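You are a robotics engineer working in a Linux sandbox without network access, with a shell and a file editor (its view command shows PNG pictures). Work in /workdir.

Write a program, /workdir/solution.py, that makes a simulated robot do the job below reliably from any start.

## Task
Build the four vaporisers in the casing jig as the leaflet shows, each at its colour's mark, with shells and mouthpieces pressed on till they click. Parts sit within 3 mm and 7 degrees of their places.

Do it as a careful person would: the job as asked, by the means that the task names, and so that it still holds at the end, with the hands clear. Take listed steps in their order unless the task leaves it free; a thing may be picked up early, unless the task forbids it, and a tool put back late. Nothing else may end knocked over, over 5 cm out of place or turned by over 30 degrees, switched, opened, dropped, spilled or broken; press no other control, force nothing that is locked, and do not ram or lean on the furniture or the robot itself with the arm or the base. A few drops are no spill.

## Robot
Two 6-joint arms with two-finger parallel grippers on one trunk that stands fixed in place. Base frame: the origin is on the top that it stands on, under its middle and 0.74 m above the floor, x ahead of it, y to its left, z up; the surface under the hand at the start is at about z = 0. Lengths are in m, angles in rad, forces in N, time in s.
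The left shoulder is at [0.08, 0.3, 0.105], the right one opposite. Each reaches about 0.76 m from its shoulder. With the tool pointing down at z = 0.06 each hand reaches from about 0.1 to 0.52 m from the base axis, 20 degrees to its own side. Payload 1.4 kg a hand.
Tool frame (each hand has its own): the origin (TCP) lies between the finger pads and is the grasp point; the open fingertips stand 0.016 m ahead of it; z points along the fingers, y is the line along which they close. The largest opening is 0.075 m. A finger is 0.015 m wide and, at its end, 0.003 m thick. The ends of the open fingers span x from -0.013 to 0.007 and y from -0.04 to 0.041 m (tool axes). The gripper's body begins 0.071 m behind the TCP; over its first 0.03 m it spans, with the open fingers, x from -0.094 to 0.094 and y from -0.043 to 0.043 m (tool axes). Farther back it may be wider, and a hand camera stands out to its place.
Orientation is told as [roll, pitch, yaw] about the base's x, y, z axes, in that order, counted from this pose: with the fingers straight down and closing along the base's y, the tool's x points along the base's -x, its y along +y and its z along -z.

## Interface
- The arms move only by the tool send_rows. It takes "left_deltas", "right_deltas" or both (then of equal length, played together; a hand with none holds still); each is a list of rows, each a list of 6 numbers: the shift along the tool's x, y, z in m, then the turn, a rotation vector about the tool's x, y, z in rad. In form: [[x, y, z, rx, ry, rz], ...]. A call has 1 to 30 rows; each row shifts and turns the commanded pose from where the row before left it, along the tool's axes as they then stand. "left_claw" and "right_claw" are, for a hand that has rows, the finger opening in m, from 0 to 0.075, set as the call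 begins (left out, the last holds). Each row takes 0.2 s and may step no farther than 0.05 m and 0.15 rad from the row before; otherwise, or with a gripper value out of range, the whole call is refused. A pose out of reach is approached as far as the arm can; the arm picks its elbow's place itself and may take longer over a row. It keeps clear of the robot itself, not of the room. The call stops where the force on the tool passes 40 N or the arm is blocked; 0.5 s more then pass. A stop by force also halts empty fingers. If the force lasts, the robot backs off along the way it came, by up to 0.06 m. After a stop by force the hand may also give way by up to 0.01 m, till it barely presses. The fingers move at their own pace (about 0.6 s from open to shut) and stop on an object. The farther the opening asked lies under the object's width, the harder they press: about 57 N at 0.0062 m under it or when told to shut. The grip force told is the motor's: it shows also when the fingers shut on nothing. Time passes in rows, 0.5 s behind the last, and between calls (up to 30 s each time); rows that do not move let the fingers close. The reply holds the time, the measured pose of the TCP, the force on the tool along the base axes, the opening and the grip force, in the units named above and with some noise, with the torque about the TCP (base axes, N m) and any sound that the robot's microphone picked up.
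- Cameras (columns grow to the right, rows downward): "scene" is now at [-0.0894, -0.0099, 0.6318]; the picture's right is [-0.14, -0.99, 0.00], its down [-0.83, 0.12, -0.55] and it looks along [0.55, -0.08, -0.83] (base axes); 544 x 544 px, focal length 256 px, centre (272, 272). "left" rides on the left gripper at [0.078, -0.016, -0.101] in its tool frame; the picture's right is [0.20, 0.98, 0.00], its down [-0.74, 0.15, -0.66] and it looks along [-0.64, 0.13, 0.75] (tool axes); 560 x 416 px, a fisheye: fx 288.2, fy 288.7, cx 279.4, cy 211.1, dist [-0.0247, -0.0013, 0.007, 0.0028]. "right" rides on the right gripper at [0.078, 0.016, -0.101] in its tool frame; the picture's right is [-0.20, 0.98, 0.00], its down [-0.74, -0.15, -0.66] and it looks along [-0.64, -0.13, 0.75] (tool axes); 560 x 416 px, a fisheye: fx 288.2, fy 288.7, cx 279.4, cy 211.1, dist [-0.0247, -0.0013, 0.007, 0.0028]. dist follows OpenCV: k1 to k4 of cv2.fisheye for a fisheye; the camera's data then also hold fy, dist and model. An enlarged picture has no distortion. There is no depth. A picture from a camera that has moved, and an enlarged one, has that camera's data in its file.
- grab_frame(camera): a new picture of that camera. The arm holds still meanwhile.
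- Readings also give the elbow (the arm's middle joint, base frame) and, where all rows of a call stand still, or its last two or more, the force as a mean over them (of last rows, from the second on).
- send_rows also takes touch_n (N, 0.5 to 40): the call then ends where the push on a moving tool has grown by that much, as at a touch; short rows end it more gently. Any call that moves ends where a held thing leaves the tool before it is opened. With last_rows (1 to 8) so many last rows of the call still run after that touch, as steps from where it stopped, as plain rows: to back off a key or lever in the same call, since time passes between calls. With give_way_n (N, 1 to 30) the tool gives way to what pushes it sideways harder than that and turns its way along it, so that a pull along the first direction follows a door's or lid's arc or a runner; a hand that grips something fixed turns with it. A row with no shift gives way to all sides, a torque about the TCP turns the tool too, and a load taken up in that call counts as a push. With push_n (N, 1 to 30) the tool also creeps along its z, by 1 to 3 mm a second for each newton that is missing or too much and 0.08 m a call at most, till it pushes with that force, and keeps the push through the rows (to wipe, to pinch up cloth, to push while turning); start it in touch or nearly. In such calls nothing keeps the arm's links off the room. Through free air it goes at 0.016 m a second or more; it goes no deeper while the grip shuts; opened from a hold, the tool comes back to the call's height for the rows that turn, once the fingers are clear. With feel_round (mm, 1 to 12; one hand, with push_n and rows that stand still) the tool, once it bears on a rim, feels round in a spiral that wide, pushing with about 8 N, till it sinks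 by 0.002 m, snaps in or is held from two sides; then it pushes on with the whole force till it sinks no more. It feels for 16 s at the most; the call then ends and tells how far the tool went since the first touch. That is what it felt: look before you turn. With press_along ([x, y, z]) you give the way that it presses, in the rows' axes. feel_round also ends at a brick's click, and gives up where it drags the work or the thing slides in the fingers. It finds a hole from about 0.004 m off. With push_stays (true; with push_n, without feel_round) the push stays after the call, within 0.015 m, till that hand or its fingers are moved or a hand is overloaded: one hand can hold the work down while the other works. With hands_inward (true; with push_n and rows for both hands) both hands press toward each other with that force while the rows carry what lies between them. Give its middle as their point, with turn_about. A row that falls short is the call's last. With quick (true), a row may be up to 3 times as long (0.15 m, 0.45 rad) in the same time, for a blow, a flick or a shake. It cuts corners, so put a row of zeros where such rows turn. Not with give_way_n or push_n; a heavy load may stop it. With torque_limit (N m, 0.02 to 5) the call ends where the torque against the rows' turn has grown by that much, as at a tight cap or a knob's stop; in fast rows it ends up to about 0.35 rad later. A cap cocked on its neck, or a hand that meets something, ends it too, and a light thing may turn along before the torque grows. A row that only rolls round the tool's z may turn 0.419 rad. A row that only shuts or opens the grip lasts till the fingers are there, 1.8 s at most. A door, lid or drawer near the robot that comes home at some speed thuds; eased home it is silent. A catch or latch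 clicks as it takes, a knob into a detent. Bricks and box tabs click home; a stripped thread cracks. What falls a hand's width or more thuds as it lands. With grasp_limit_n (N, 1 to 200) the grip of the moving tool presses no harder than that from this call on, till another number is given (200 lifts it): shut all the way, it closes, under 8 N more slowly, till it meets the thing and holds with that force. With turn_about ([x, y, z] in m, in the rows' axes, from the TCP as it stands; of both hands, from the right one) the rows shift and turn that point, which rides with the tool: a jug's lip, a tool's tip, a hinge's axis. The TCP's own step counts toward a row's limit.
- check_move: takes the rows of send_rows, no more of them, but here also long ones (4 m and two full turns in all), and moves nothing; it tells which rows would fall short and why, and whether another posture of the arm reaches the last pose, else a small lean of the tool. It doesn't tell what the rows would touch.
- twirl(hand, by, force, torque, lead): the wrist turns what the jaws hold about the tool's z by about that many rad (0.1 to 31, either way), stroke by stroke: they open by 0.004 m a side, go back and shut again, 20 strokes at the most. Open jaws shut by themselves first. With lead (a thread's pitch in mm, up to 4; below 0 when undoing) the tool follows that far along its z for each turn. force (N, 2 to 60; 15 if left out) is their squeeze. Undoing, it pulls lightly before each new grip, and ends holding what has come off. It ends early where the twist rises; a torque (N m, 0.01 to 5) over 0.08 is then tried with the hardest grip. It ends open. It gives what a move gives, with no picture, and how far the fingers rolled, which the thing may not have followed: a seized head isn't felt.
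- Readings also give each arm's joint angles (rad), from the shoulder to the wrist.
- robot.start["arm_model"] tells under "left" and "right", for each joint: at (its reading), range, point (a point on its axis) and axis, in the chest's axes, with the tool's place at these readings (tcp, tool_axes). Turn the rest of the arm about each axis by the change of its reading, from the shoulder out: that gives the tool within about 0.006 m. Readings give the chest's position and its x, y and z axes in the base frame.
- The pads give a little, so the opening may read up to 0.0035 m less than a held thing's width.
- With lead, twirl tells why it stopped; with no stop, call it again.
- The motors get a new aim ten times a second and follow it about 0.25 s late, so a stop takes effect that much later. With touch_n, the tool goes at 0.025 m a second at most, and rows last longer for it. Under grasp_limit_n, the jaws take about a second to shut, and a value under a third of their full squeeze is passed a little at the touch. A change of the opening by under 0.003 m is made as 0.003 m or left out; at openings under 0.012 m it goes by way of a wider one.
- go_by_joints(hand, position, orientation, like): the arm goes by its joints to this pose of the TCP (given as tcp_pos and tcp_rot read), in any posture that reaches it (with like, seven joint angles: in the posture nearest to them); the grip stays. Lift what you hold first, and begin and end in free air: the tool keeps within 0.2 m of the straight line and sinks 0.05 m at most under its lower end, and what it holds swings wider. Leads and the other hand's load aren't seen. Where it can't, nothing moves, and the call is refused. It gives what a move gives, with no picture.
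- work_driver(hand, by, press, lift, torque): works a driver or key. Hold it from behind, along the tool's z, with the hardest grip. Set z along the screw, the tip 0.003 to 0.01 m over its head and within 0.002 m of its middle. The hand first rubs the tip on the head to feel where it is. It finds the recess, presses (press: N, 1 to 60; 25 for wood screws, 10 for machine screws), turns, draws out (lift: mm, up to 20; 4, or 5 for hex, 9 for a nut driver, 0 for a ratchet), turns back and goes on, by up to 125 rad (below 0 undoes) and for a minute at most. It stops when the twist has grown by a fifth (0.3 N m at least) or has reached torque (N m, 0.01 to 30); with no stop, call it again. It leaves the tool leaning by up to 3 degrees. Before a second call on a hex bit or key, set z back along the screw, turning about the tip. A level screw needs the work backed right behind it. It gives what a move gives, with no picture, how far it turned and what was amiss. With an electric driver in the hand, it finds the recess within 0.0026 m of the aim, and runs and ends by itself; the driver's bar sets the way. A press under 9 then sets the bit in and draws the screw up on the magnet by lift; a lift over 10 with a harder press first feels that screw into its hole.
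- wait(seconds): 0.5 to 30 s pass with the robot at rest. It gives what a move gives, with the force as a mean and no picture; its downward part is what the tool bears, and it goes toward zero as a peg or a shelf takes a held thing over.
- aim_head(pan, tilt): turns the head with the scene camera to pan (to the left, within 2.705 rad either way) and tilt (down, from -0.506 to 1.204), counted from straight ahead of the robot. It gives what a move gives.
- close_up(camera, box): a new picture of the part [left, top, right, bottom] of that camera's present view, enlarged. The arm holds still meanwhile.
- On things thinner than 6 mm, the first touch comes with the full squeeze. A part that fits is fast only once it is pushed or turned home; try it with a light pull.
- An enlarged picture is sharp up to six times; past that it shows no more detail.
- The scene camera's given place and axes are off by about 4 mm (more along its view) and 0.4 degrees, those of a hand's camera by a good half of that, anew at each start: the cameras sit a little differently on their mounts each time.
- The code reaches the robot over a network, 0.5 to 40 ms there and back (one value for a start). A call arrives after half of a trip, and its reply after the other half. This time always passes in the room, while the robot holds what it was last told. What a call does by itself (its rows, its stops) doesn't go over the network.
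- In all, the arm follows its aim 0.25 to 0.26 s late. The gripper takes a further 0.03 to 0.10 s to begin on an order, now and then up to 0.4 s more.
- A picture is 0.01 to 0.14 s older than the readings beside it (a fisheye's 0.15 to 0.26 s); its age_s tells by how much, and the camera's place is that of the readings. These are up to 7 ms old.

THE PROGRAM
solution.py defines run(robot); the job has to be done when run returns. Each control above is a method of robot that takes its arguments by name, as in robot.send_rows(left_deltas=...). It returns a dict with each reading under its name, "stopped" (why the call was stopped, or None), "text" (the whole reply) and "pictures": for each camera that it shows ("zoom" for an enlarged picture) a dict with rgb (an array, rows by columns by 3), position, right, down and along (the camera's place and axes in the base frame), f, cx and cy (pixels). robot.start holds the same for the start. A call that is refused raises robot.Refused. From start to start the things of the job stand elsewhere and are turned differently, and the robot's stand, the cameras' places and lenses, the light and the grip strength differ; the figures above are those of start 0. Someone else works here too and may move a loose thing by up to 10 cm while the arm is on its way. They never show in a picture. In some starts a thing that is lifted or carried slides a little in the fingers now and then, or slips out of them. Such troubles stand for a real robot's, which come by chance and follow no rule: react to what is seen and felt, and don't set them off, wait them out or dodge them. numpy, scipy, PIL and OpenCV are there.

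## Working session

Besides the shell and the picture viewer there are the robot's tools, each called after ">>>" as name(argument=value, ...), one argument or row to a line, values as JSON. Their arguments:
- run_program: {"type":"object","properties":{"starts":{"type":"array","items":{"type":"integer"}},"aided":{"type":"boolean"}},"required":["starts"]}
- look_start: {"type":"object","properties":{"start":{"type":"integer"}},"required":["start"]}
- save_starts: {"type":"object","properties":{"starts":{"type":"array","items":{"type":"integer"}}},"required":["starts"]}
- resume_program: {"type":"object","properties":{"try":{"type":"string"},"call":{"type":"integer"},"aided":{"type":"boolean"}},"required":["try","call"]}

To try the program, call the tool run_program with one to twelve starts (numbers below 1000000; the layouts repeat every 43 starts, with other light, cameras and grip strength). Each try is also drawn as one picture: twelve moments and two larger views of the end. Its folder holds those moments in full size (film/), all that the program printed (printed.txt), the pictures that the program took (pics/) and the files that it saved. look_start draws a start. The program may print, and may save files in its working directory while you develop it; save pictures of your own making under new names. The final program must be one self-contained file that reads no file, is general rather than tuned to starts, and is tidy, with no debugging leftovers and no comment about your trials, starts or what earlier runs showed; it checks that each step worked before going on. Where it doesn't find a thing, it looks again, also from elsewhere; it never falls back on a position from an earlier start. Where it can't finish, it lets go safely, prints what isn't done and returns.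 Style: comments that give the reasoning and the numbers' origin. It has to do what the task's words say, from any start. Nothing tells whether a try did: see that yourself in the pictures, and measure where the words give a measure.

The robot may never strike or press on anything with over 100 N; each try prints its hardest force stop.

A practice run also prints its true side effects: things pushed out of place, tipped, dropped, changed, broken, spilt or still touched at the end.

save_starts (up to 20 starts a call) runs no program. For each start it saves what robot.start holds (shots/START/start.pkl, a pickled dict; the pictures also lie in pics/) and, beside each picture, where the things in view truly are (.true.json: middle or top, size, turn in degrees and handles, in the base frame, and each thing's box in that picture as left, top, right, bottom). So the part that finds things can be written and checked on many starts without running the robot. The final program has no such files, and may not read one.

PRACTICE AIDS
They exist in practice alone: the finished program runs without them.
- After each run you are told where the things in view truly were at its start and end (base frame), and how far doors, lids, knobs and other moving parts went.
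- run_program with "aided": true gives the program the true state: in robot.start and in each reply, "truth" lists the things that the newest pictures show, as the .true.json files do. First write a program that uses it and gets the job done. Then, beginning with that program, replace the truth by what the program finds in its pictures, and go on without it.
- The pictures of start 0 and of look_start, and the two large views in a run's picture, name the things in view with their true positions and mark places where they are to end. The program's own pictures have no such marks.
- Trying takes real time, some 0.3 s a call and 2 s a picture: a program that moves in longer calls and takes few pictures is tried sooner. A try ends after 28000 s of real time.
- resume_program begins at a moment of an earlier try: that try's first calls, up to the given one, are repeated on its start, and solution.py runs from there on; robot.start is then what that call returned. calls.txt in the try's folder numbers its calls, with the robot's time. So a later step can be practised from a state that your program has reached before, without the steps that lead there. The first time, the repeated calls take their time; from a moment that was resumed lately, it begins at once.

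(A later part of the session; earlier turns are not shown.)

```bash
cd /workdir && cat src/g_plan.py
```

```text
from f_arm import *  # DEV
from scipy.sparse.csgraph import dijkstra  # DEV
from scipy.spatial.distance import cdist  # DEV


# ---------------------------------------------------------------------------
# Planning: the robot as balls, routes between postures, and the choice of grips.
# ---------------------------------------------------------------------------
def finger_balls():
    """Balls (x, y, z, radius) that fill one finger; y counts from the opening."""
    sections, balls = np.array(FINGER[::-1], float).T, []
    for z, count in ((14.5, 4), (11, 5), (6, 5), (0, 5), (-8, 5), (-18, 5), (-30, 5), (-43, 5), (-58, 6)):
        x0, x1, y0, y1 = (np.interp(z, sections[0], column) for column in sections[1:])
        r = (y1 - y0) / 2
        balls += [(x, y0 + r, z, r) for x in np.linspace(x0 + r, x1 - r, count)]
    return np.array(balls) * MM


FINGER_BALLS = finger_balls()
# The gripper's body and motor, and the camera on its strut (y as for the right hand).
BODY_BALLS = np.array([(x, y, -88, 22) for x in (-77, -45, -13) for y in (-28, 0, 28)]
                      + [(-44, 0, -120, 40), (20, 4, -118, 20), (52, 10, -112, 18), (84, 16, -106, 23)]) * MM
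# Link, and a ball in its frame: the upper arm first, then elbow, forearm and wrist.
LINK_BALLS = [(1, (0, 0, z), 46) for z in (70, 135, 200)] + [(2, (0, 0, 0), 56), (2, (-55, 0, 20), 50)] \
    + [(2, (-60, 0, z), 46) for z in (90, 165)] + [(3, (0, 0, 0), 50), (3, (-40, 0, 70), 45), (4, (0, 0, 10), 45)]
# The head's pole leans back from its foot between the arms.
POLE_BALLS = np.array([(5 - 0.28 * z, 0, z, 40) for z in range(30, 620, 45)] + [(-100, 0, 650, 90)]) * MM
FAR = 40 * MM  # more room than this counts as free


def hand_balls(opening, side):
    """The hand's balls in the tool's frame, for one opening or a stack of them."""
    finger = FINGER_BALLS + np.asarray(opening)[..., None, None] / 2 * [0, 1, 0, 0]
    body = np.broadcast_to(BODY_BALLS * [1, -side, 1, 1], finger.shape[:-2] + BODY_BALLS.shape)
    return np.concatenate([finger, finger * [1, -1, 1, 1], body], -2)


def placed(T, balls):
    """Balls moved by stacks of poses."""
    P = balls[..., :3] @ np.swapaxes(T[..., :3, :3], -1, -2) + T[..., None, :3, 3]
    return np.concatenate([P, np.broadcast_to(balls[..., 3:], P.shape[:-1] + (1,))], -1)


def arm_balls(arm, Q, hand):
    frames = link_frames(arm.foot, Q)
    links = [placed(frames[link], np.array([[*at, r]]) * MM) for link, at, r in LINK_BALLS]
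    return np.concatenate(links + [placed(frames[-1], hand)], -2)


def foot_balls(arm):
    return placed(arm.foot, np.array([(0, 0, -75, 50), (0, 0, -40, 50), (15, 0, 0, 55)]) * MM)


def room_among(things, balls):
    """How far each ball is from the nearest thing, up to FAR."""
    flat = balls.reshape(-1, 4)
    P, r = np.ascontiguousarray(flat[:, :3]), flat[:, 3]
    room = np.full(len(P), FAR)
    if len(P) and things:
        reach = cdist([t.middle for t in things], P) - r
        for thing, distance in zip(things, reach):
            near = np.flatnonzero(distance < thing.shape.radius + FAR)
            if len(near):
                distance = thing.shape.distance(apply(inv(thing.T), P[near])) - r[near]
                room[near] = np.minimum(room[near], distance)
    return room.reshape(balls.shape[:-1])


class Space:
    """What one arm has to keep clear of while the other is parked."""

    def __init__(self, arm, other, things, floor=0.0):
        self.arm, self.things, self.floor = arm, list(things), floor
        parked = arm_balls(other, PARKED, BODY_BALLS)
        self.robot = np.vstack([POLE_BALLS, foot_balls(other), parked])

    def rooms(self, Q, opening, load=None):
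        """For each posture, the room to things and the room over the bench.

        `load` is the held shape with its pose in the tool's frame.
        """
        hand = hand_balls(opening, self.arm.side)
        if load is not None:
            points = apply(load[1], load[0].points[::len(load[0].points) // 70])
            hand = np.vstack([hand, np.c_[points, np.full(len(points), MM)]])
        balls = arm_balls(self.arm, Q, hand)
        room = room_among(self.things, balls).min(-1)
        flat, n = balls.reshape(-1, 4), len(LINK_BALLS)
        apart = (cdist(flat[:, :3], self.robot[:, :3]) - self.robot[:, 3]).min(1) - flat[:, 3]
        room = np.minimum(room, apart.reshape(balls.shape[:-1]).min(-1))
        own = np.concatenate([np.broadcast_to(foot_balls(self.arm), Q.shape[:-1] + (3, 4)), balls[..., :3, :]], -2)
        tip = balls[..., n - 3:, None, :]
        apart = np.linalg.norm(tip[..., :3] - own[..., None, :, :3], axis=-1) - tip[..., 3] - own[..., None, :, 3]
        return np.minimum(room, apart.min((-1, -2))), (balls[..., n - 7:, 2] - balls[..., n - 7:, 3]).min(-1) - self.floor

    def room(self, Q, opening, load=None):
        return np.minimum(*self.rooms(Q, opening, load))

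    REACH = np.array([0.4, 0.45, 0.35, 0.26, 0.24, 0.13])  # about how far a radian moves the hand

    def route(self, start, goal, opening, load, rng):
        """Postures, one per row, from start to goal; the rows are short where room is scarce."""
        ends = np.array([start, goal])
        end_room = np.maximum(self.room(ends, opening, load), MM)
        raised = joints_for(self.arm.foot, np.array([shift(z=z) @ T for T in link_frames(self.arm.foot, ends)[-1]
                                                     for z in (0.02, 0.045, 0.08, 0.13)]))
        edges = {}

        def edge(a, b):
            key = a.tobytes() + b.tobytes()
            if key not in edges:
                Q = np.linspace(a, b, 2 + int(norm((b - a) * self.REACH) / (12 * MM)))
                edges[key] = Q, self.room(Q, opening, load)
            return edges[key]

        # Corners are cut and the arm trails by some mm, so 25 mm is asked for, less near the ends.
        for care, count in ((1, 30), (1, 70), (0.6, 70), (0.3, 120)):
            share = rng.choice([0, 1, *rng.random(3)], (4 * count, 1))
            picks = start + share * (goal - start) + [0, -0.2, -0.15, 0, 0, 0] \
                + rng.normal(size=(4 * count, 6)) * 0.3 * rng.random((4 * count, 1)) ** 0.5 * count / 50
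            picks = np.vstack([raised, picks, PARKED])
            picks = picks[np.isfinite(self.arm.strain(picks))]
            nodes = np.vstack([ends, picks[self.room(picks, opening, load) > 0.7 * care * end_room.min()][:count]])
            length = cdist(nodes * self.REACH, nodes * self.REACH) + 0.04
            for _ in range(3 * count):
                total, before = dijkstra(length, indices=1, return_predecessors=True)
                if np.isinf(total[0]):
                    break
                stops = [0]
                while stops[-1] != 1:
                    stops.append(before[stops[-1]])
                for i, j in zip(stops, stops[1:]):
                    Q, room = edge(nodes[i], nodes[j])
                    away = cdist(Q * self.REACH, ends * self.REACH)
                    need = care * np.minimum((0.7 * end_room + 0.25 * away).min(1), 25 * MM)
                    if ((room < need) & (away.min(1) > 8 * MM)).any():
                        length[i, j] = length[j, i] = np.inf
                        break
                else:
                    legs = [edge(nodes[i], nodes[j]) for i, j in zip(stops, stops[1:])]
                    return self.timed(np.vstack([leg[0] for leg in legs]), np.concatenate([leg[1] for leg in legs]))
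        raise Trouble(f"no free way for the {self.arm.hand} arm")

    def timed(self, Q, room):
        """A densely sampled way as rows, each within the interface's limits."""
        T = link_frames(self.arm.foot, Q)[-1]
        turn = Rotation.from_matrix(np.swapaxes(T[:-1, :3, :3], 1, 2) @ T[1:, :3, :3]).magnitude()
        rows = np.max([np.linalg.norm(np.diff(T[:, :3, 3], axis=0), axis=1) / 0.046, turn / 0.14,
                       np.linalg.norm(np.diff(Q, axis=0) * self.REACH, axis=1)
                       / np.clip(1.6 * room[1:], 14 * MM, 64 * MM)], axis=0)
        clock = np.r_[0, np.cumsum(rows + 1e-9)]
        ticks = np.linspace(0, clock[-1], int(np.ceil(clock[-1])) + 1)[1:]
        return np.array([np.interp(ticks, clock, q) for q in Q.T]).T

    def vantages(self, point, distances, rng, count=2500):
        """Free postures from which the hand's camera sees the point beyond the fingers."""
        arm = self.arm
        sight = -unit(rng.normal(size=(count, 3)) * [1, 1, 0] * 0.5 + UP)
        right = unit(np.cross(sight, rng.normal(size=(count, 3))))
        C = np.zeros((count, 4, 4)) + np.eye(4)
        # The fingers fill the picture's lower half, so the point is kept 18 degrees above its middle.
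        C[:, :3, :3] = np.stack([right, np.cross(sight, right), sight], -1) @ rx(-18 * DEG)
        C[:, :3, 3] = point - sight * rng.uniform(*distances, (count, 1))
        Q = joints_for(arm.foot, C @ inv(arm.mount))
        keep = np.flatnonzero(arm.strain(Q) < 0.3)[:200]
        Q, eye = Q[keep], C[keep, :3, 3]
        ray = point + np.linspace(0.2, 0.9, 12)[:, None, None] * (eye - point)
        foot = foot_balls(arm)
        clear = room_among(self.things, np.concatenate([ray, np.zeros(ray.shape[:2] + (1,))], -1)).min(0) > 10 * MM
        clear &= (np.linalg.norm(ray[:, :, None] - foot[:, :3], axis=-1) > foot[:, 3]).all((0, 2))
        return Q[clear & (self.room(Q, arm.opening) > 22 * MM)]


TIP = FINGER[0][0] * MM  # the fingertips, ahead of the TCP
BACK = 32 * MM  # from this far back the hand looks at a part, and so far it withdraws
LIFT = 25 * MM
SPARES = ((7 * MM, 0.0), (4 * MM, 0.25), (2.2 * MM, 0.9))  # room between finger and part, and its cost


class Grips:
    """The ways to take a kind of part, as poses G of the tool in the part's frame.

    A hold is (axis that the fingers close along, width, heights of its middle, cost, bites),
    a bite being how far the tips pass that middle. The tool may come from any side about the axis.
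    """

    def __init__(self, kind, *holds):
        found = []
        for axis, width, heights, cost, bites in holds:
            for height, bite, angle, flip in itertools.product(heights, bites, np.arange(-180, 180, 7.5) * DEG, (1, -1)):
                y = flip * np.eye(3)[axis]
                z = -rot(y * angle) @ UP
                G = pose(np.array([np.cross(y, z), y, z]).T, height * MM * UP + (bite * MM - TIP) * z)
                shallow = 0.8 * (max(bites) - bite) / max(max(bites) - min(bites), 1)
                found.append((G, width * MM, height * MM, abs(angle), cost + shallow + 0.02 * abs(height - heights[0])))
        G, width, *rest = (np.array(column) for column in zip(*found))
        # Fingers that go 1 mm too deep must still not meet a wider piece of the part.
        balls = placed(G @ shift(z=MM), hand_balls(width + 0.8 * MM, 1))
        shape = next(iter(kind.shapes.values()))
        free = [(shape.distance(b[:, :3]) > b[:, 3]).all() for b in balls]
        self.G, self.width, self.height, self.lean, self.cost = (column[free] for column in (G, width, *rest))


@functools.lru_cache
def grips_of(kind):
    holds = {CAP: [(1, 19.7, [13.4], 0, [3.2, 1.5, 0]), (0, 33.7, [13.4], 0.5, [3.2, 1.5, 0]),
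                   (1, 24, [4.5], 0.6, [2.5, 0]), (0, 38, [4.5], 1.0, [2.5, 0])],
             CORE: [(1, 18.4, [57, 63], 0, [8, 4, 1]), (0, 31.6, [57, 63], 0.4, [8, 4, 1])],
             SHELL: [(1, 24, [60, 66, 48, 36], 0, [8, 5, 2]), (0, 38, [60, 66, 48, 36], 0.4, [8, 5, 2])],
             SEAL: [(1, 9, [10.5], 0, [4, 2, 0.5, -0.5]), (0, 16, [10.5], 0.4, [4, 2, 0.5, -0.5])],
             MOUTHPIECE: [(1, 10.4, [25.5], 0, [5, 2.5, 0.5]), (0, 23, [24], 0.6, [4, 2, 0.5]),
                          (0, 38, [9], 0.5, [5, 2.5, 0.5]), (1, 24, [9], 0.5, [2.5, 0.5])]}
    return Grips(kind, *holds[kind])


class Move:
    """One carry: which arm takes which part with which grip, and where it is to go."""

    def __init__(self, cost, arm, part, grip, spare, target, release, final):
        grips = grips_of(part.kind)
        self.cost, self.arm, self.part, self.target, self.final = cost, arm, part, target, final
        self.G, self.width, self.height = grips.G[grip], grips.width[grip], grips.height[grip]
        self.opening, self.release = self.width + 2 * spare, self.width + 2 * release


class Planner:
    """Chooses grips and, where one grip will not do, a place to set the part down between two."""

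    def __init__(self, arms, things, part):
        self.arms, self.part, self.grips = arms, part, grips_of(part.kind)
        self.things = [t for t in things if t is not part]
        self.spaces = {arm: Space(arm, other, self.things) for arm, other in zip(arms, arms[::-1])}

    def stops(self, arm, T, index, rise):
        """Postures for grips on a part at T: at the part, withdrawn in two steps, and lifted."""
        tool = T @ self.grips.G[index]
        poses = [tool, tool @ shift(z=-BACK / 3), tool @ shift(z=-BACK), shift(z=rise / 2) @ tool, shift(z=rise) @ tool]
        return joints_for(arm.foot, np.array(poses))

    def above_bench(self, T, index):
        balls = placed(T @ self.grips.G[index], hand_balls(self.grips.width[index], 1))
        return (balls[..., 2] - balls[..., 3]).min(-1) > 1.2 * MM

    def rate(self, arm, T, index=None, rise=LIFT):
        """The cost of each grip on the part at T (inf where it cannot be had), and its spare opening."""
        cost, spare = np.full(len(self.grips.G), np.inf), np.zeros(len(self.grips.G))
        index = np.arange(len(cost)) if index is None else index
        Q = self.stops(arm, T, index, rise)
        strain = arm.strain(Q).max(0)
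        keep = np.isfinite(strain)
        keep[keep] = self.above_bench(T, index[keep])
        index, Q, strain = index[keep], Q[:, keep], strain[keep]
        for extra, price in SPARES:
            if len(index):
                room, floor = (r.min(0) for r in self.spaces[arm].rooms(Q, self.grips.width[index] + 2 * extra))
                now = np.where((room > 1.2 * MM) & (floor > MM),
                               price + strain + 2 * ramp(-room, -7 * MM, -MM) ** 2 + 0.5 * ramp(-floor, -3 * MM, -MM), np.inf)
                better = now < cost[index]
                cost[index[better]], spare[index[better]] = now[better], extra
                again = room < 7 * MM
                index, Q, strain = index[again], Q[:, again], strain[again]
        return cost, spare

    def spots(self, clear_of_jig=0.0):
        """Free places on the bench, the roomiest first, with what each costs."""
        xy = np.stack(np.meshgrid(np.arange(0.1, 0.48, 0.02), np.arange(-0.5, 0.5, 0.02)), -1).reshape(-1, 2)
        balls = np.c_[xy, np.full(len(xy), 5 * MM), np.full(len(xy), 30 * MM)]
        room = room_among(self.things, balls)
        balls[:, 3] += clear_of_jig
        room = np.minimum(room, room_among([t for t in self.things if t.shape is JIG], balls))
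        chosen = []
        for i in np.argsort(-room, kind="stable"):
            if room[i] > 0 and all(norm(xy[i] - xy[j]) > 0.055 for j in chosen):
                chosen.append(i)
        return xy[chosen], 0.6 * (1 - room[chosen] / FAR)

    def places(self, rests, clear_of_jig=0.0):
        """Poses to let the part go in, the poses that it then comes to rest in, and their costs."""
        xy, prices = self.spots(clear_of_jig)
        found = []
        for R, tilt, price in rests:
            down = resting(self.part.shape, R, np.zeros(2))
            held = resting(self.part.shape, rx(tilt) @ R, np.zeros(2))
            for (x, y), extra in zip(xy, prices):
                for yaw in np.arange(0, 360, 30) * DEG:
                    T = pose(rz(yaw), (x, y, 0))
                    found.append((T @ held, T @ down, price + extra))
        return [np.array(column) for column in zip(*found)]

    def guess(self, arm, places, cost):
        """For many places the cost of the best grip there, with no look at the things around."""
        index = np.argsort(cost)[:np.isfinite(cost).sum()]
        total = np.full(len(places), np.inf)
        upright = np.round(places[:, 2, :3], 3)
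        for way in np.unique(upright, axis=0):
            rows = np.flatnonzero((upright == way).all(1))
            usable = index[self.above_bench(places[rows[0]], index)][:40]
            if len(usable):
                tool = places[rows, None] @ self.grips.G[usable]
                Q = joints_for(arm.foot, np.array([tool, tool @ shift(z=-BACK)]))
                total[rows] = (arm.strain(Q).max(0) + cost[usable]).min(1)
        return total

    def picks(self):
        rated = {arm: self.rate(arm, self.part.T) for arm in self.arms}
        return {arm: (cost + self.grips.cost, spare) for arm, (cost, spare) in rated.items()}

    def builds(self, seat, rise):
        """(arm, seat, costs, spares) for each way round that the part may sit."""
        seats = [seat, seat @ pose(rz(np.pi))] if self.part.kind.symmetric else [seat]
        index = np.flatnonzero(self.grips.lean < self.part.kind.lean)
        rated = [(arm, T, *self.rate(arm, T, index, rise)) for arm in self.arms for T in seats]
        return [(arm, T, cost + 0.8 * self.grips.lean ** 2, spare) for arm, T, cost, spare in rated]

    def direct(self, picks, builds):
        moves = []
        for arm, T, cost, release in builds:
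            total = picks[arm][0] + cost
            i = total.argmin()
            moves.append(Move(total[i], arm, self.part, i, picks[arm][1][i], T, release[i], True))
        return min(moves, key=lambda move: move.cost)

    def by_way_of(self, picks, rests, builds=None, clear_of_jig=0.0, wish=None):
        """The best move to a free place, from which the part can be built in if `builds` are given."""
        held, down, price = self.places(rests, clear_of_jig) or (np.zeros((0, 4, 4)),) * 2 + (np.zeros(0),)
        price = price + (wish(down) if wish else 0)
        onward = {arm: np.min([cost for a, _, cost, _ in builds if a is arm], axis=0) + self.grips.cost
                  for arm in self.arms} if builds else {}
        after = np.min([self.guess(arm, down, cost) for arm, cost in onward.items()], axis=0) if builds else 0
        first = np.array([self.guess(arm, held, picks[arm][0]) for arm in self.arms])
        hoped = first.min(0) + after + price
        best = Move(np.inf, None, self.part, 0, 0, None, 0, False)
        for tried, k in enumerate(np.argsort(hoped)[:80]):
            if hoped[k] >= best.cost - 0.1 or (tried > 12 and np.isfinite(best.cost)):
                break
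            rest = min([(self.rate(arm, down[k], np.argsort(cost)[:60])[0] + cost).min()
                        for arm, cost in onward.items()], default=0)
            for arm in self.arms if np.isfinite(rest) else ():
                cost, spare = picks[arm]
                put, release = self.rate(arm, held[k], np.flatnonzero(np.isfinite(cost)))
                total = cost + put + rest + price[k]
                i = total.argmin()
                if total[i] < best.cost:
                    best = Move(total[i], arm, self.part, i, spare[i], held[k], release[i], False)
                    best.rest = down[k]
        return best

    def to_seat(self, seat, rise):
        """The first move of the best way to build the part in; its cost is inf if there is none."""
        picks = self.picks()
        if not any(np.isfinite(cost).any() for cost, _ in picks.values()):
            return Move(np.inf, None, self.part, 0, 0, None, 0, False)
        builds = self.builds(seat, rise)
        best = self.direct(picks, builds)
        if best.cost > REGRIP + 0.7 and any(np.isfinite(b[2]).any() for b in builds):
            other = self.by_way_of(picks, self.rests(), builds)
            other.cost += REGRIP
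            best = min(best, other, key=lambda move: move.cost)
        return best

    def rests(self):
        """(turn, tilt at which it is let go, cost) of the ways to set the part down."""
        kind = self.part.kind
        rests = [(np.eye(3), 0.0, 0.3 * (kind is CORE))]
        rests += [(np.eye(3), sign * tilt * DEG, tilt / 20) for tilt in kind.tips_back for sign in (1, -1)]
        return rests + [(R, 0.0, price) for R, price in kind.lies]


REGRIP = 1.5  # the cost of setting a part down and taking it again
```

```bash
cd /workdir && cat src/h_bench.py src/i_job.py src/devlog.py dev/stub.py dev/cfg.py
```

```text
from g_plan import *  # DEV


# ---------------------------------------------------------------------------
# The bench: what stands where, as the cameras last saw it.
# ---------------------------------------------------------------------------
class Nest:
    """A place in the jig, and the parts built in it so far."""

    def __init__(self, jig, k, colour):
        self.T, self.colour, self.parts = jig.T @ shift((k - 1.5) * PITCH * MM, 0, PLATE * MM), colour, []

    def seat(self, kind):
        return self.T @ shift(z=kind.level)


class Bench:
    def __init__(self, robot):
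        self.robot, self.rng = robot, np.random.default_rng(0)
        self.arms = [Arm(robot, hand) for hand in ("left", "right")]
        self.parts, self.nests = new_parts(), []
        self.jig, self.furniture = None, []
        self.base = [Thing("pole", POLE_FOOT, shift(5 * MM))] + [
            Thing("plate", ARM_PLATE, shift(*arm.read_foot[:2, 3])) for arm in self.arms]
        self.out = None  # the arm that is not parked
        self.floor = 0.0  # the height that the hands keep above

    def things(self, without=None):
        """All that stands on the bench."""
        held = [arm.held for arm in self.arms]
        return [t for t in self.base + self.furniture + self.parts
                if t.T is not None and t is not without and t not in held]

    def loose(self):
        built = [part for nest in self.nests for part in nest.parts]
        return [part for part in self.parts if part not in built]

    def space(self, arm):
        return Space(arm, self.arms[arm is self.arms[0]], self.things(), self.floor)

    # -- Getting about ----------------------------------------------------------

    def travel(self, arm, Q, opening=None):
        """Takes an arm to a posture through free air, after parking the other."""
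        if self.out not in (None, arm):
            self.park()
        self.out = arm
        load = (arm.held.shape, arm.in_hand) if arm.held else None
        width = arm.read("gripper_width") if opening is None else max(opening, arm.opening)
        arm.follow(self.space(arm).route(arm.posture, Q, width, load, self.rng), opening)

    def go(self, arm, T, opening=None):
        Q = joints_for(arm.foot, T)
        if np.isnan(Q).any():
            raise Trouble(f"the {arm.hand} arm is too short")
        self.travel(arm, Q, opening)

    def park(self):
        if self.out:
            self.travel(self.out, PARKED)
            self.out = None

    def unfold(self):
        """From the start, both hands go straight up and back; nothing has been seen yet."""
        for arm in self.arms:
            arm.learn_mount()
            Q = np.linspace(arm.posture, PARKED, 40)
            arm.follow(self.space(arm).timed(Q, np.full(len(Q), FAR)), 40 * MM)

    # -- The scene camera -------------------------------------------------------

    def overview(self, pan=0.0, tilt=1.05):
        """One sharp picture of the bench, put together from enlarged tiles; None without a jig in it."""
        self.robot.aim_head(pan=pan, tilt=tilt)
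        frame = self.robot.grab_frame(camera="scene")["pictures"]["scene"]
        gains = white_balance(frame["rgb"][200:350, 200:350])
        coarse = View(frame, gains)
        jig = self.jig.T if self.jig else find_jig(coarse)
        if jig is None:
            return None
        corners = [(x, jig[1, 3] + y, 0) for x in (-0.05, 0.62) for y in (-0.5, 0.42)]
        uv = np.clip(coarse.pixels(np.array(corners)), 0, coarse.size - 1)
        low, high = uv.min(0) - (0, 12), uv.max(0)
        f = 1000  # gives about 1.3 px per mm at the bench
        zoom, tile = f / frame["f"], coarse.size[0] * frame["f"] / f
        centre = (np.array([frame["cx"], frame["cy"]]) - low) * zoom
        size = tuple(int(n) for n in (high - low) * zoom)
        image, tiles = np.zeros((size[1], size[0], 3), np.uint8), [frame]
        counts = np.ceil((high - low) / (0.98 * tile)).astype(int)
        for u, v in itertools.product(*(np.linspace(a, max(a, b - tile), n) for a, b, n in zip(low, high, counts))):
            u, v = np.clip((u, v), 0, coarse.size - tile)
            box = [float(x) for x in (u, v, u + tile, v + tile)]
            tiles.append(self.robot.close_up(camera="scene", box=box)["pictures"]["zoom"])
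        for picture in tiles:
            k = f / picture["f"]
            M = np.c_[k * np.eye(2), centre - 0.5 - k * (np.array([picture["cx"], picture["cy"]]) - 0.5)]
            cv2.warpAffine(picture["rgb"], M, size, image, cv2.INTER_LINEAR, cv2.BORDER_TRANSPARENT)
        view = View(dict(frame, rgb=image, f=f, cx=centre[0], cy=centre[1]), gains)
        # The jig lies level on the bench, which tells how the camera truly sits.
        prior = spread([6, 6, 12], 0.4, view.C[:3, :3]) + spread(0, [0, 0, 3])
        fit = locate(view, JIG, jig, prior, [p for p in self.parts if p.T is not None], 8 * MM)
        dev.say("jig support", fit.support)  # DEV
        if fit.support < 0.4:
            return None
        if self.jig is None:
            P, ray = fit.world[:3, 3], fit.world[:3, 3] - view.C[:3, 3]
            self.jig = Thing("jig", JIG, pose(rz(np.arctan2(fit.world[1, 0], fit.world[0, 0])), P - ray * P[2] / ray[2]))
            self.nests = [Nest(self.jig, k, colour) for k, colour in enumerate(COLOURS)]
        view.C = self.jig.T @ inv(fit.T)
        return view

    def furnish(self, view):
        """Rack, leaflet and the next station's lid are sought where the station's plan has them,
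        counted from the jig; the walls belong to the bench that the jig is screwed to."""
        self.furniture = [self.jig]
        for name, shape, place, play in (("rack", RACK, (0, 0.114), 15), ("leaflet", LEAFLET, (0, 0.218), 15),
                                         ("lid", LID, (-0.42, 0.045), 8)):
            fit = locate(view, shape, self.jig.T @ shift(*place), spread([play, play, 0.5], [0.1, 0.1, 3]), slack=2 * play * MM)
            dev.say(name, fit.support, dev.six(gap(self.jig.T @ shift(*place), fit.world)))  # DEV
            self.furniture.append(Thing(name, shape, fit.world))
        for size, place in (((100, 1400), (0.572, 0)), ((2000, 100), (0, 0.462)), ((420, 420), (-0.7, 0.18))):
            height = 900 if 100 in size else 150
            self.furniture.append(Thing("wall", Shape([block(MIXED, 0, height, *size)], spacing=1), self.jig.T @ shift(*place)))

    def zone(self, P):
        """Whether a part of this job can be at P: between lid and wall, and not behind the leaflet."""
        x, y, _ = apply(inv(self.jig.T), P)
        return -0.37 < x < 0.52 and y < (0.225 if abs(x) < 0.21 else 0.4) and P[0] > -0.08

    def robot_screens(self):
        """The parked robot as it hides the bench from a camera."""
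        screens = [self.base[0]]
        for arm in self.arms:
            screens.append(Thing("foot", ARM_FOOT, shift(*arm.read_foot[:2, 3])))
            screens.append(Thing("upper arm", UPPER_ARM, link_frames(arm.foot, arm.posture)[1]))
        return screens

    def search(self, view, distance, screens=()):
        flat = self.furniture[:3] + self.base[1:]
        search = Search(view, flat, self.robot_screens() + list(screens), self.zone, distance)
        found = search.run([p for p in self.parts if p.T is None], [p for p in self.parts if p.T is not None])
        for part in found:
            leaning = part.kind is CORE and part.T[2, 2] < 0.9
            part.doubt = spread([2.5, 2.5, 3 if leaning else 0.7], [4, 4, 5] if leaning else [1, 1, 5])
            dev.say("found", part.name, (part.middle * 1e3).round(), "tilt", round(np.arccos(part.T[2, 2]) / DEG))  # DEV
        return found

    def survey(self):
        """Looks at the whole bench anew."""
        self.park()
        views = (self.overview(*aim) for aim in ((0, 1.05), (-0.3, 0.95), (0.3, 0.95)))
        view = next((view for view in views if view is not None), None)
        if view is None:
            raise Trouble("the jig is not to be seen")
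        self.furnish(view)
        for part in self.loose():
            part.T = None
        self.search(view, 0.75)
        dev.scene(view, self.parts)  # DEV

    # -- The hand cameras -------------------------------------------------------

    def calibrate(self, arm):
        """Shows the arm the jig from the postures that teach it most."""
        self.floor = 0.095  # a core that was not seen may stand anywhere, also on the jig
        space = self.space(arm)
        choices = np.vstack([space.vantages(self.jig.T[:3, 3], (0.22, far), self.rng)[:40] for far in (0.29, 0.4)])
        good, mounted = 0, 0
        for _ in range(10):
            def worth(Q):
                read = arm.as_read(Q)
                slopes = arm.slopes(lambda errors: inv(arm.camera(errors, read)) @ self.jig.T)
                far = norm(arm.camera(None, read)[:3, 3] - self.jig.T[:3, 3]) / 0.25
                return (np.linalg.slogdet(slopes @ arm.doubt @ slopes.T + arm.REST * far ** 2)[1] - 12 * np.log(far)
                        - 2 * norm((Q - arm.posture) * Space.REACH))
            if good == 5 or len(choices) == 0:
                break
            best = np.argmax([worth(Q) for Q in choices])
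            self.travel(arm, choices[best], (40 * MM, 14 * MM)[min(mounted, 1)])
            choices = np.delete(choices, best, 0)
            if mounted < 2:
                mounted += arm.learn_mount()
            view = arm.look(apply(self.jig.T, JIG.corners) if good else None, 20 * MM)
            before = arm.camera()  # DEV
            fit = arm.find(view, JIG, self.jig.T, np.zeros((6, 6)), self.things(self.jig), trust=0.55)
            dev.fit(view, fit, "calibrate")  # DEV
            dev.say("   surprise %.1f" % fit.surprise, dev.six(gap(before, arm.camera())), "left", dev.six(gap(self.jig.T, fit.world)))  # DEV
            good += fit.support > 0.55 and fit.surprise < 5
        dev.say(arm.hand, dev.six(arm.errors[:6]), arm.errors[6:16] / DEG, dev.six(arm.errors[16:]))  # DEV
        self.floor = 0.0
        if good < 3:
            raise Trouble(f"the {arm.hand} hand's camera does not find the jig")
from h_bench import *  # DEV


def carried(doubt, lever):
    """The covariance of a pose, for a point that is fixed to it at `lever`."""
    A = np.eye(6)
    A[:3, 3:] = -skew(lever)
    return A @ doubt @ A.T


class Job(Bench):
    def near(self, part, reach=0.12):
        return [t for t in self.things(part) if t.shape.radius < 0.2 and norm(t.middle - part.middle) < t.shape.radius + reach]

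    def sight(self, arm, part):
        """Where this arm will meet a loose part."""
        view = arm.look(apply(part.T, part.shape.corners), 16 * MM)
        guesses = [part.T] if part.kind.symmetric else [part.T, part.T @ pose(rz(np.pi))]
        fits = [arm.find(view, part.shape, T, part.doubt, self.near(part), trust=2) for T in guesses]
        k = np.argmax([f.sharpness for f in fits])
        fit = arm.find(view, part.shape, guesses[k], part.doubt, self.near(part))
        dev.fit(view, fit, part.name)  # DEV
        dev.say("   sharp", [round(f.sharpness, 2) for f in fits], "surprise %.1f" % fit.surprise, dev.six(gap(guesses[k], fit.world)))  # DEV
        if fit.support < 0.55:
            raise Trouble(f"the {part.name} is not where it was")
        part.T, part.doubt = fit.world, fit.doubt + spread(1, 0.5)
        return k == 0

    def feel_load(self, arm, view, doubt, others=()):
        """Measures how the held part sits in the fingers; doubt is in the tool's axes, about the TCP."""
        part, M = arm.held, inv(arm.mount)
        R = turn6(M[:3, :3])
        prior = R @ carried(doubt, arm.in_hand[:3, 3]) @ R.T
        back = inv(view.C)
        others = [(t.shape, back @ t.T) for t in list(others) + arm.screens()[:1]]
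        fit = Fit(view, part.shape, M @ arm.in_hand, prior, others, 4 * MM)
        dev.say("   in hand", dev.six(gap(arm.in_hand, arm.mount @ fit.T)), "sd", dev.six(np.sqrt(np.diag(R.T @ np.linalg.inv(fit.info + np.linalg.inv(prior)) @ R))))  # DEV
        if fit.support > 0.5:
            arm.in_hand = arm.mount @ fit.T
        return fit

    def take(self, move):
        arm, part = move.arm, move.part
        self.go(arm, part.T @ move.G @ shift(z=-BACK), move.opening)
        for _ in range(3):
            if not self.sight(arm, part):
                return False
            tool = part.T @ move.G
            off = gap(arm.tool, tool @ shift(z=-BACK))
            if norm(off[:3]) < 6 * MM and norm(off[3:]) < 8 * DEG:
                break
            arm.line(tool @ shift(z=-BACK), rest=1)
        arm.line(tool @ shift(z=-0.8 * BACK), tool @ shift(z=-2 * MM), step=8 * MM)
        arm.settle(tool, 0.6 * MM)
        in_hand = inv(arm.tool) @ part.T
        dev.say("   closing", dev.six(gap(inv(move.G), in_hand)), arm.force)  # DEV
        arm.stay(opening=0.0)
        dev.say("   width", arm.read("gripper_width") / MM, move.width / MM, arm.read("grasp_force"), arm.force)  # DEV
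        # The jaws have centred the part and squared it up between them.
        off = gap(inv(move.G) @ shift(z=move.height), in_hand @ shift(z=move.height)) * [1, 0, 1, 0, 1, 0]
        arm.held, arm.in_hand = part, nudge(inv(move.G) @ shift(z=move.height), off) @ shift(z=-move.height)
        arm.line(shift(z=LIFT) @ arm.tool, step=8 * MM, rest=1)
        view = arm.look(apply(arm.tool @ arm.in_hand, part.shape.corners), 8 * MM)
        fit = self.feel_load(arm, view, spread([1.5, 0.8, 1.5], [1.5, 3, 1.5]))
        dev.fit(view, fit, "held")  # DEV
        return True

    def let_go(self, move):
        arm = move.arm
        arm.stay(opening=move.release)
        move.part.T = arm.tool @ arm.in_hand
        arm.held = None
        arm.line(arm.tool @ shift(z=-BACK), step=8 * MM, rest=1)

    def set_down(self, move):
        arm, part = move.arm, move.part
        self.go(arm, shift(z=LIFT) @ move.target @ inv(arm.in_hand))
        view = arm.look(apply(arm.tool @ arm.in_hand, part.shape.corners), 8 * MM)
        fit = self.feel_load(arm, view, spread([1.5, 0.5, 1.5], [1, 3, 1]))
        dev.fit(view, fit, "held")  # DEV
        tool = move.target @ inv(arm.in_hand)
        arm.line(shift(z=4 * MM) @ tool, step=8 * MM)
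        why = arm.line(shift(z=-5 * MM) @ tool, step=1.2 * MM, touch_n=3.5)
        dev.say("   down", why, dev.six(gap(tool, arm.tool)), arm.force)  # DEV
        self.let_go(move)
        part.T, part.doubt = move.rest, spread([2.5, 2.5, 0.7], [1, 1, 4])

    def build_in(self, move, nest):
        arm, part, kind = move.arm, move.part, move.part.kind
        rise = kind.entry - kind.level
        self.go(arm, shift(z=rise + 14 * MM) @ move.target @ inv(arm.in_hand))
        others = self.things(self.jig)
        top = shift(z=rise) @ move.target
        view = arm.look(np.vstack([apply(arm.tool @ arm.in_hand, part.shape.corners), nest.T[:3, 3]]), 55 * MM)
        held = self.feel_load(arm, view, spread([1.5, 0.5, 1.5], [1, 3, 1]), others)
        fit = arm.find(view, JIG, self.jig.T, np.zeros((6, 6)), others)
        dev.fit(view, [held, fit], "jig")  # DEV
        dev.say("   jig", dev.six(gap(self.jig.T, fit.world)), "sd", dev.six(np.sqrt(np.diag(fit.doubt))))  # DEV
        local = fit.world @ inv(self.jig.T)
        base = next((p for p in nest.parts[::-1] if p.kind in (CAP, SHELL)), self.jig)
        base_T = local @ base.T
        doubt = carried(fit.doubt, base_T[:3, 3] - fit.world[:3, 3]) + (base is not self.jig) * spread([0.6, 0.6, 0.5], [0.8, 0.8, 1.5])
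        seat = local @ move.target
        for height in (5, 3.5):
            arm.line(shift(z=rise + height * MM) @ seat @ inv(arm.in_hand), step=6 * MM, rest=1)
            view = arm.look(np.vstack([apply(arm.tool @ arm.in_hand, part.shape.corners), apply(top, part.shape.corners[part.shape.corners[:, 2] < MM]),
                                       *([apply(base.T, base.shape.corners)] if kind is SHELL else [])]), 18 * MM)
            held = self.feel_load(arm, view, spread([0.5, 0.3, 0.5], [0.5, 1, 0.5]), others)
            around = [Thing(t.name, t.shape, local @ t.T) for t in self.things(base)]
            fit = locate(view, base.shape, base_T, doubt + spread(0.5, 0.15), around + arm.screens())
            dev.fit(view, [held, fit], "aim")  # DEV
            dev.say("   base", dev.six(gap(base_T, fit.world)))  # DEV
            if fit.support > 0.5:
                base_T = fit.world
            seat = base_T @ inv(base.T) @ move.target
            dev.say("   off", dev.six(gap(seat, arm.tool @ arm.in_hand)))  # DEV
        tool = seat @ inv(arm.in_hand)
        arm.line(shift(z=rise + 1.5 * MM) @ tool)
        arm.settle(shift(z=rise + 1.5 * MM) @ tool, 0.5 * MM)
        height, free = rise + 1.5 * MM, arm.force
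        goal = shift(z=height) @ tool
        lead = gap(arm.reading, arm.aim)
        limit = {CAP: 10, CORE: 10, SEAL: 15}.get(kind, 30)
        while height > -25 * MM:
            height -= 6 * MM if kind is SHELL and 16 * MM < height < 58 * MM else 2 * MM
            why = arm.send(between(arm.aim, nudge(arm.reading_for(shift(z=height) @ tool), lead), 3 * MM))
            dev.say("   h %.0f" % (height / MM), dev.six(gap(seat, arm.tool @ arm.in_hand)), (arm.force - free).round(), arm.read("gripper_width"))  # DEV
            if why or (arm.force - free)[2] > limit:
                break
        arm.send(between(arm.aim, nudge(arm.reading, lead), 3 * MM))
        dev.say("   eased", dev.six(gap(seat, arm.tool @ arm.in_hand)), (arm.force - free).round())  # DEV
        self.let_go(move)
        view = arm.look(apply(seat, part.shape.corners), 18 * MM)
        fit = locate(view, part.shape, seat, spread([1, 1, 3], 2), self.things(part) + arm.screens(), 5 * MM)
        dev.fit(view, fit, "built")  # DEV
        dev.say("   built", dev.six(gap(seat, fit.world)))  # DEV
        part.T = move.target
        nest.parts.append(part)

    def next_move(self, kind, nests):
        options = []
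        for nest in nests if kind.coloured else nests[:1]:
            for part in self.loose():
                if part.kind is kind and part.T is not None and part.paint in (nest.colour, WHITE):
                    move = Planner(self.arms, self.things(), part).to_seat(nest.seat(kind), kind.entry - kind.level + 14 * MM)
                    options.append((move.cost + 0.3 * (move.arm is not self.out), move, nest))
        return min(options, key=lambda option: option[0])[1:]

    def work(self):
        self.unfold()
        self.survey()
        for arm in self.arms:
            self.calibrate(arm)
        dev.checkpoint("calibrated", self)  # DEV
        for step, kind in enumerate(STEPS):
            while nests := [nest for nest in dev.choose(self) if len(nest.parts) == step]:
                move, nest = self.next_move(kind, nests)
                if np.isinf(move.cost):
                    raise Trouble(f"no grip on the {move.part.name}")
                dev.say("MOVE", move.part.name, move.arm.hand, "cost %.1f width %.0f height %.0f lean %.0f" % (move.cost, move.width / MM, move.height / MM, np.arccos(-move.G[2, 2]) / DEG), "final" if move.final else "via")  # DEV
                if self.take(move):
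                    self.build_in(move, nest) if move.final else self.set_down(move)
        self.park()


def run(robot):
    job = Job(robot)
    try:
        job.work()
    except Trouble as trouble:
        dev.say("TROUBLE", trouble)  # DEV
        print(trouble)
"""Development logging; not part of the solution."""
import os, pickle, time, re, sys, io
import numpy as np, cv2
np.set_printoptions(precision=2, suppress=True, linewidth=200)
ON=False; n=0; clock=0.0; T0=time.time(); file=None; CFG={}; calls=0; ROBOT=None
class OverTime(BaseException): pass
class Proxy:
    def __init__(s,robot): s._r=robot; s.start=robot.start; s.Refused=robot.Refused
    def __getattr__(s,name):
        f=getattr(s._r,name)
        def call(**k):
            global calls,clock
            if time.time()-T0>CFG['LIMIT']: raise OverTime()
            r=f(**k); calls+=1; clock=r.get('clock',clock); s.last=r
            return r
        return call
def begin(robot):
    global ON,file,ROBOT
    ON=True; file=open('dev.txt','w'); os.makedirs('fits',exist_ok=True)
    exec(open('/workdir/dev/cfg.py').read(),CFG); ROBOT=Proxy(robot); return ROBOT
def say(*a):
    if ON: print('%4.0f %4.0f'%(clock,time.time()-T0),*a,file=file,flush=True)
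def reply(arm):
    for l in arm.reply['text'].split('\n'):
        if not re.match(r'(left|right)[_ ](tcp|ft|mean|gripper|grasp|joint|elbow)|clock|chest|head|stops so far',l): say('   !',l[:260])
    if ON: pickle.dump((calls,arm.hand,arm.aim,{k:v for k,v in arm.reply.items() if k not in('pictures','truth')}),open('replies.pkl','ab'))
def six(d): return '(%s)mm (%s)deg'%(' '.join('%.1f'%(x*1e3) for x in d[:3]),' '.join('%.1f'%np.degrees(x) for x in d[3:]))
def registry():
    import c_parts as c
    R={k:getattr(c,k) for k in dir(c) if isinstance(getattr(c,k),(c.Shape,c.Kind))}
    for k,kind in list(R.items()):
        if isinstance(kind,c.Kind): R.update({f'{k}.{p}':s for p,s in kind.shapes.items()})
    return R
def _view(pic,gains,C):
    from d_view import View
    return View(pic,gains,C)
def dump(obj,path):
    import c_parts as c, d_view
    names={id(v):k for k,v in registry().items()}
    class P(pickle.Pickler):
        def persistent_id(s,o):
            if id(o) in names: return names[id(o)]
            if isinstance(o,Proxy): return 'ROBOT'
            if isinstance(o,c.Shape) and hasattr(o,'opening'): return 'fingers %r'%o.opening
        def reducer_override(s,o):
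            if isinstance(o,d_view.View): return _view,(*o.made_of,o.C)
            if isinstance(o,d_view.Outline): return int,()
            return NotImplemented
    with open(path,'wb') as f: P(f).dump(obj)
def load(path):
    import c_parts as c
    R=registry()
    class U(pickle.Unpickler):
        def persistent_load(s,k): return ROBOT if k=='ROBOT' else c.fingers_shape(float(k.split()[1].replace('np.float64(','').strip(')'))) if k.startswith('fingers') else R[k]
    return U(open(path,'rb')).load()
def checkpoint(tag,*state):
    if ON and CFG.get('CHECK',1): dump(state,'ck%04d.pkl'%calls); say('   CK',calls,tag)
def resume():
    global calls
    calls=int(re.search(r'ck(\d+)',CFG['RESUME']).group(1)); return load('/workdir/runs/'+CFG['RESUME'])
def picture(view): return np.ascontiguousarray(np.clip(view.image*125,0,255).astype('u1')[...,::-1])
def overlay(im,fits):
    for f in fits:
        if hasattr(f,'outline') and f.count:
            f.outline.move(f.T)
            for (u,v),m,g in zip(f.outline.uv,f.miss,f.found):
                cv2.circle(im,(int(u*16),int(v*16)),14,(255,0,255) if g>.5 and abs(m)<2 else (0,255,255),-1,cv2.LINE_AA,4)
    return im
def fit(view,fits,tag):
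    global n
    if not ON: return
    fits=fits if isinstance(fits,(list,tuple)) else [fits]
    im=overlay(picture(view),fits)
    n+=1; cv2.putText(im,'%d %s %.0fs'%(n,tag,clock),(4,16),0,0.5,(255,255,255),1,cv2.LINE_AA)
    cv2.imwrite('fits/%03d.jpg'%n,im,[1,88])
    dump((tag,view,fits),'fits/%03d.pkl'%n)
    say('   #%d'%n,tag,' '.join('sup %.2f n %d'%(f.support,f.count) for f in fits))
def scene(view,parts,*more):
    if not ON: return
    global n
    from d_view import Outline,inv
    im=picture(view)
    for p in parts:
        if p.T is not None:
            for u,v in Outline(view,p.shape,inv(view.C)@p.T,most=60).uv: cv2.circle(im,(int(u*16),int(v*16)),14,(255,0,255),-1,cv2.LINE_AA,4)
    n+=1; cv2.imwrite('fits/%03d.jpg'%n,im,[1,88]); dump(('scene',view,parts,*more),'fits/%03d.pkl'%n)
    say('   #%d scene; missing'%n,[p.name for p in parts if p.T is None])
def start_number(): return int(re.search(r'start(\d+)',os.getcwd()).group(1))
def choose(job): return [job.nests[k] for k in CFG.get('NESTS',{}).get(start_number(),range(4))]
def truth(name=''):
    """aided runs: what the newest pictures show"""
    return [(t['name'],t['centre'],t.get('tilt'),t.get('yaw')) for t in ROBOT.last.get('truth') or [] if name in t['name']]
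import sys; sys.path[:0]=['/workdir/src','/workdir/dev']
import traceback, devlog as dev, i_job
def run(robot):
    robot=dev.begin(robot)
    try:
        if dev.CFG.get('RESUME'): __import__(dev.CFG['EXPERIMENT']).run(*dev.resume())
        elif dev.CFG.get('EXPERIMENT'): __import__(dev.CFG['EXPERIMENT']).run(robot)
        else: i_job.run(robot)
    except dev.OverTime: dev.say('OVER TIME'); print('over time')
    except Exception: dev.say(traceback.format_exc()); print(traceback.format_exc()[-600:])
LIMIT=500; EXPERIMENT='exp_stiff'
```

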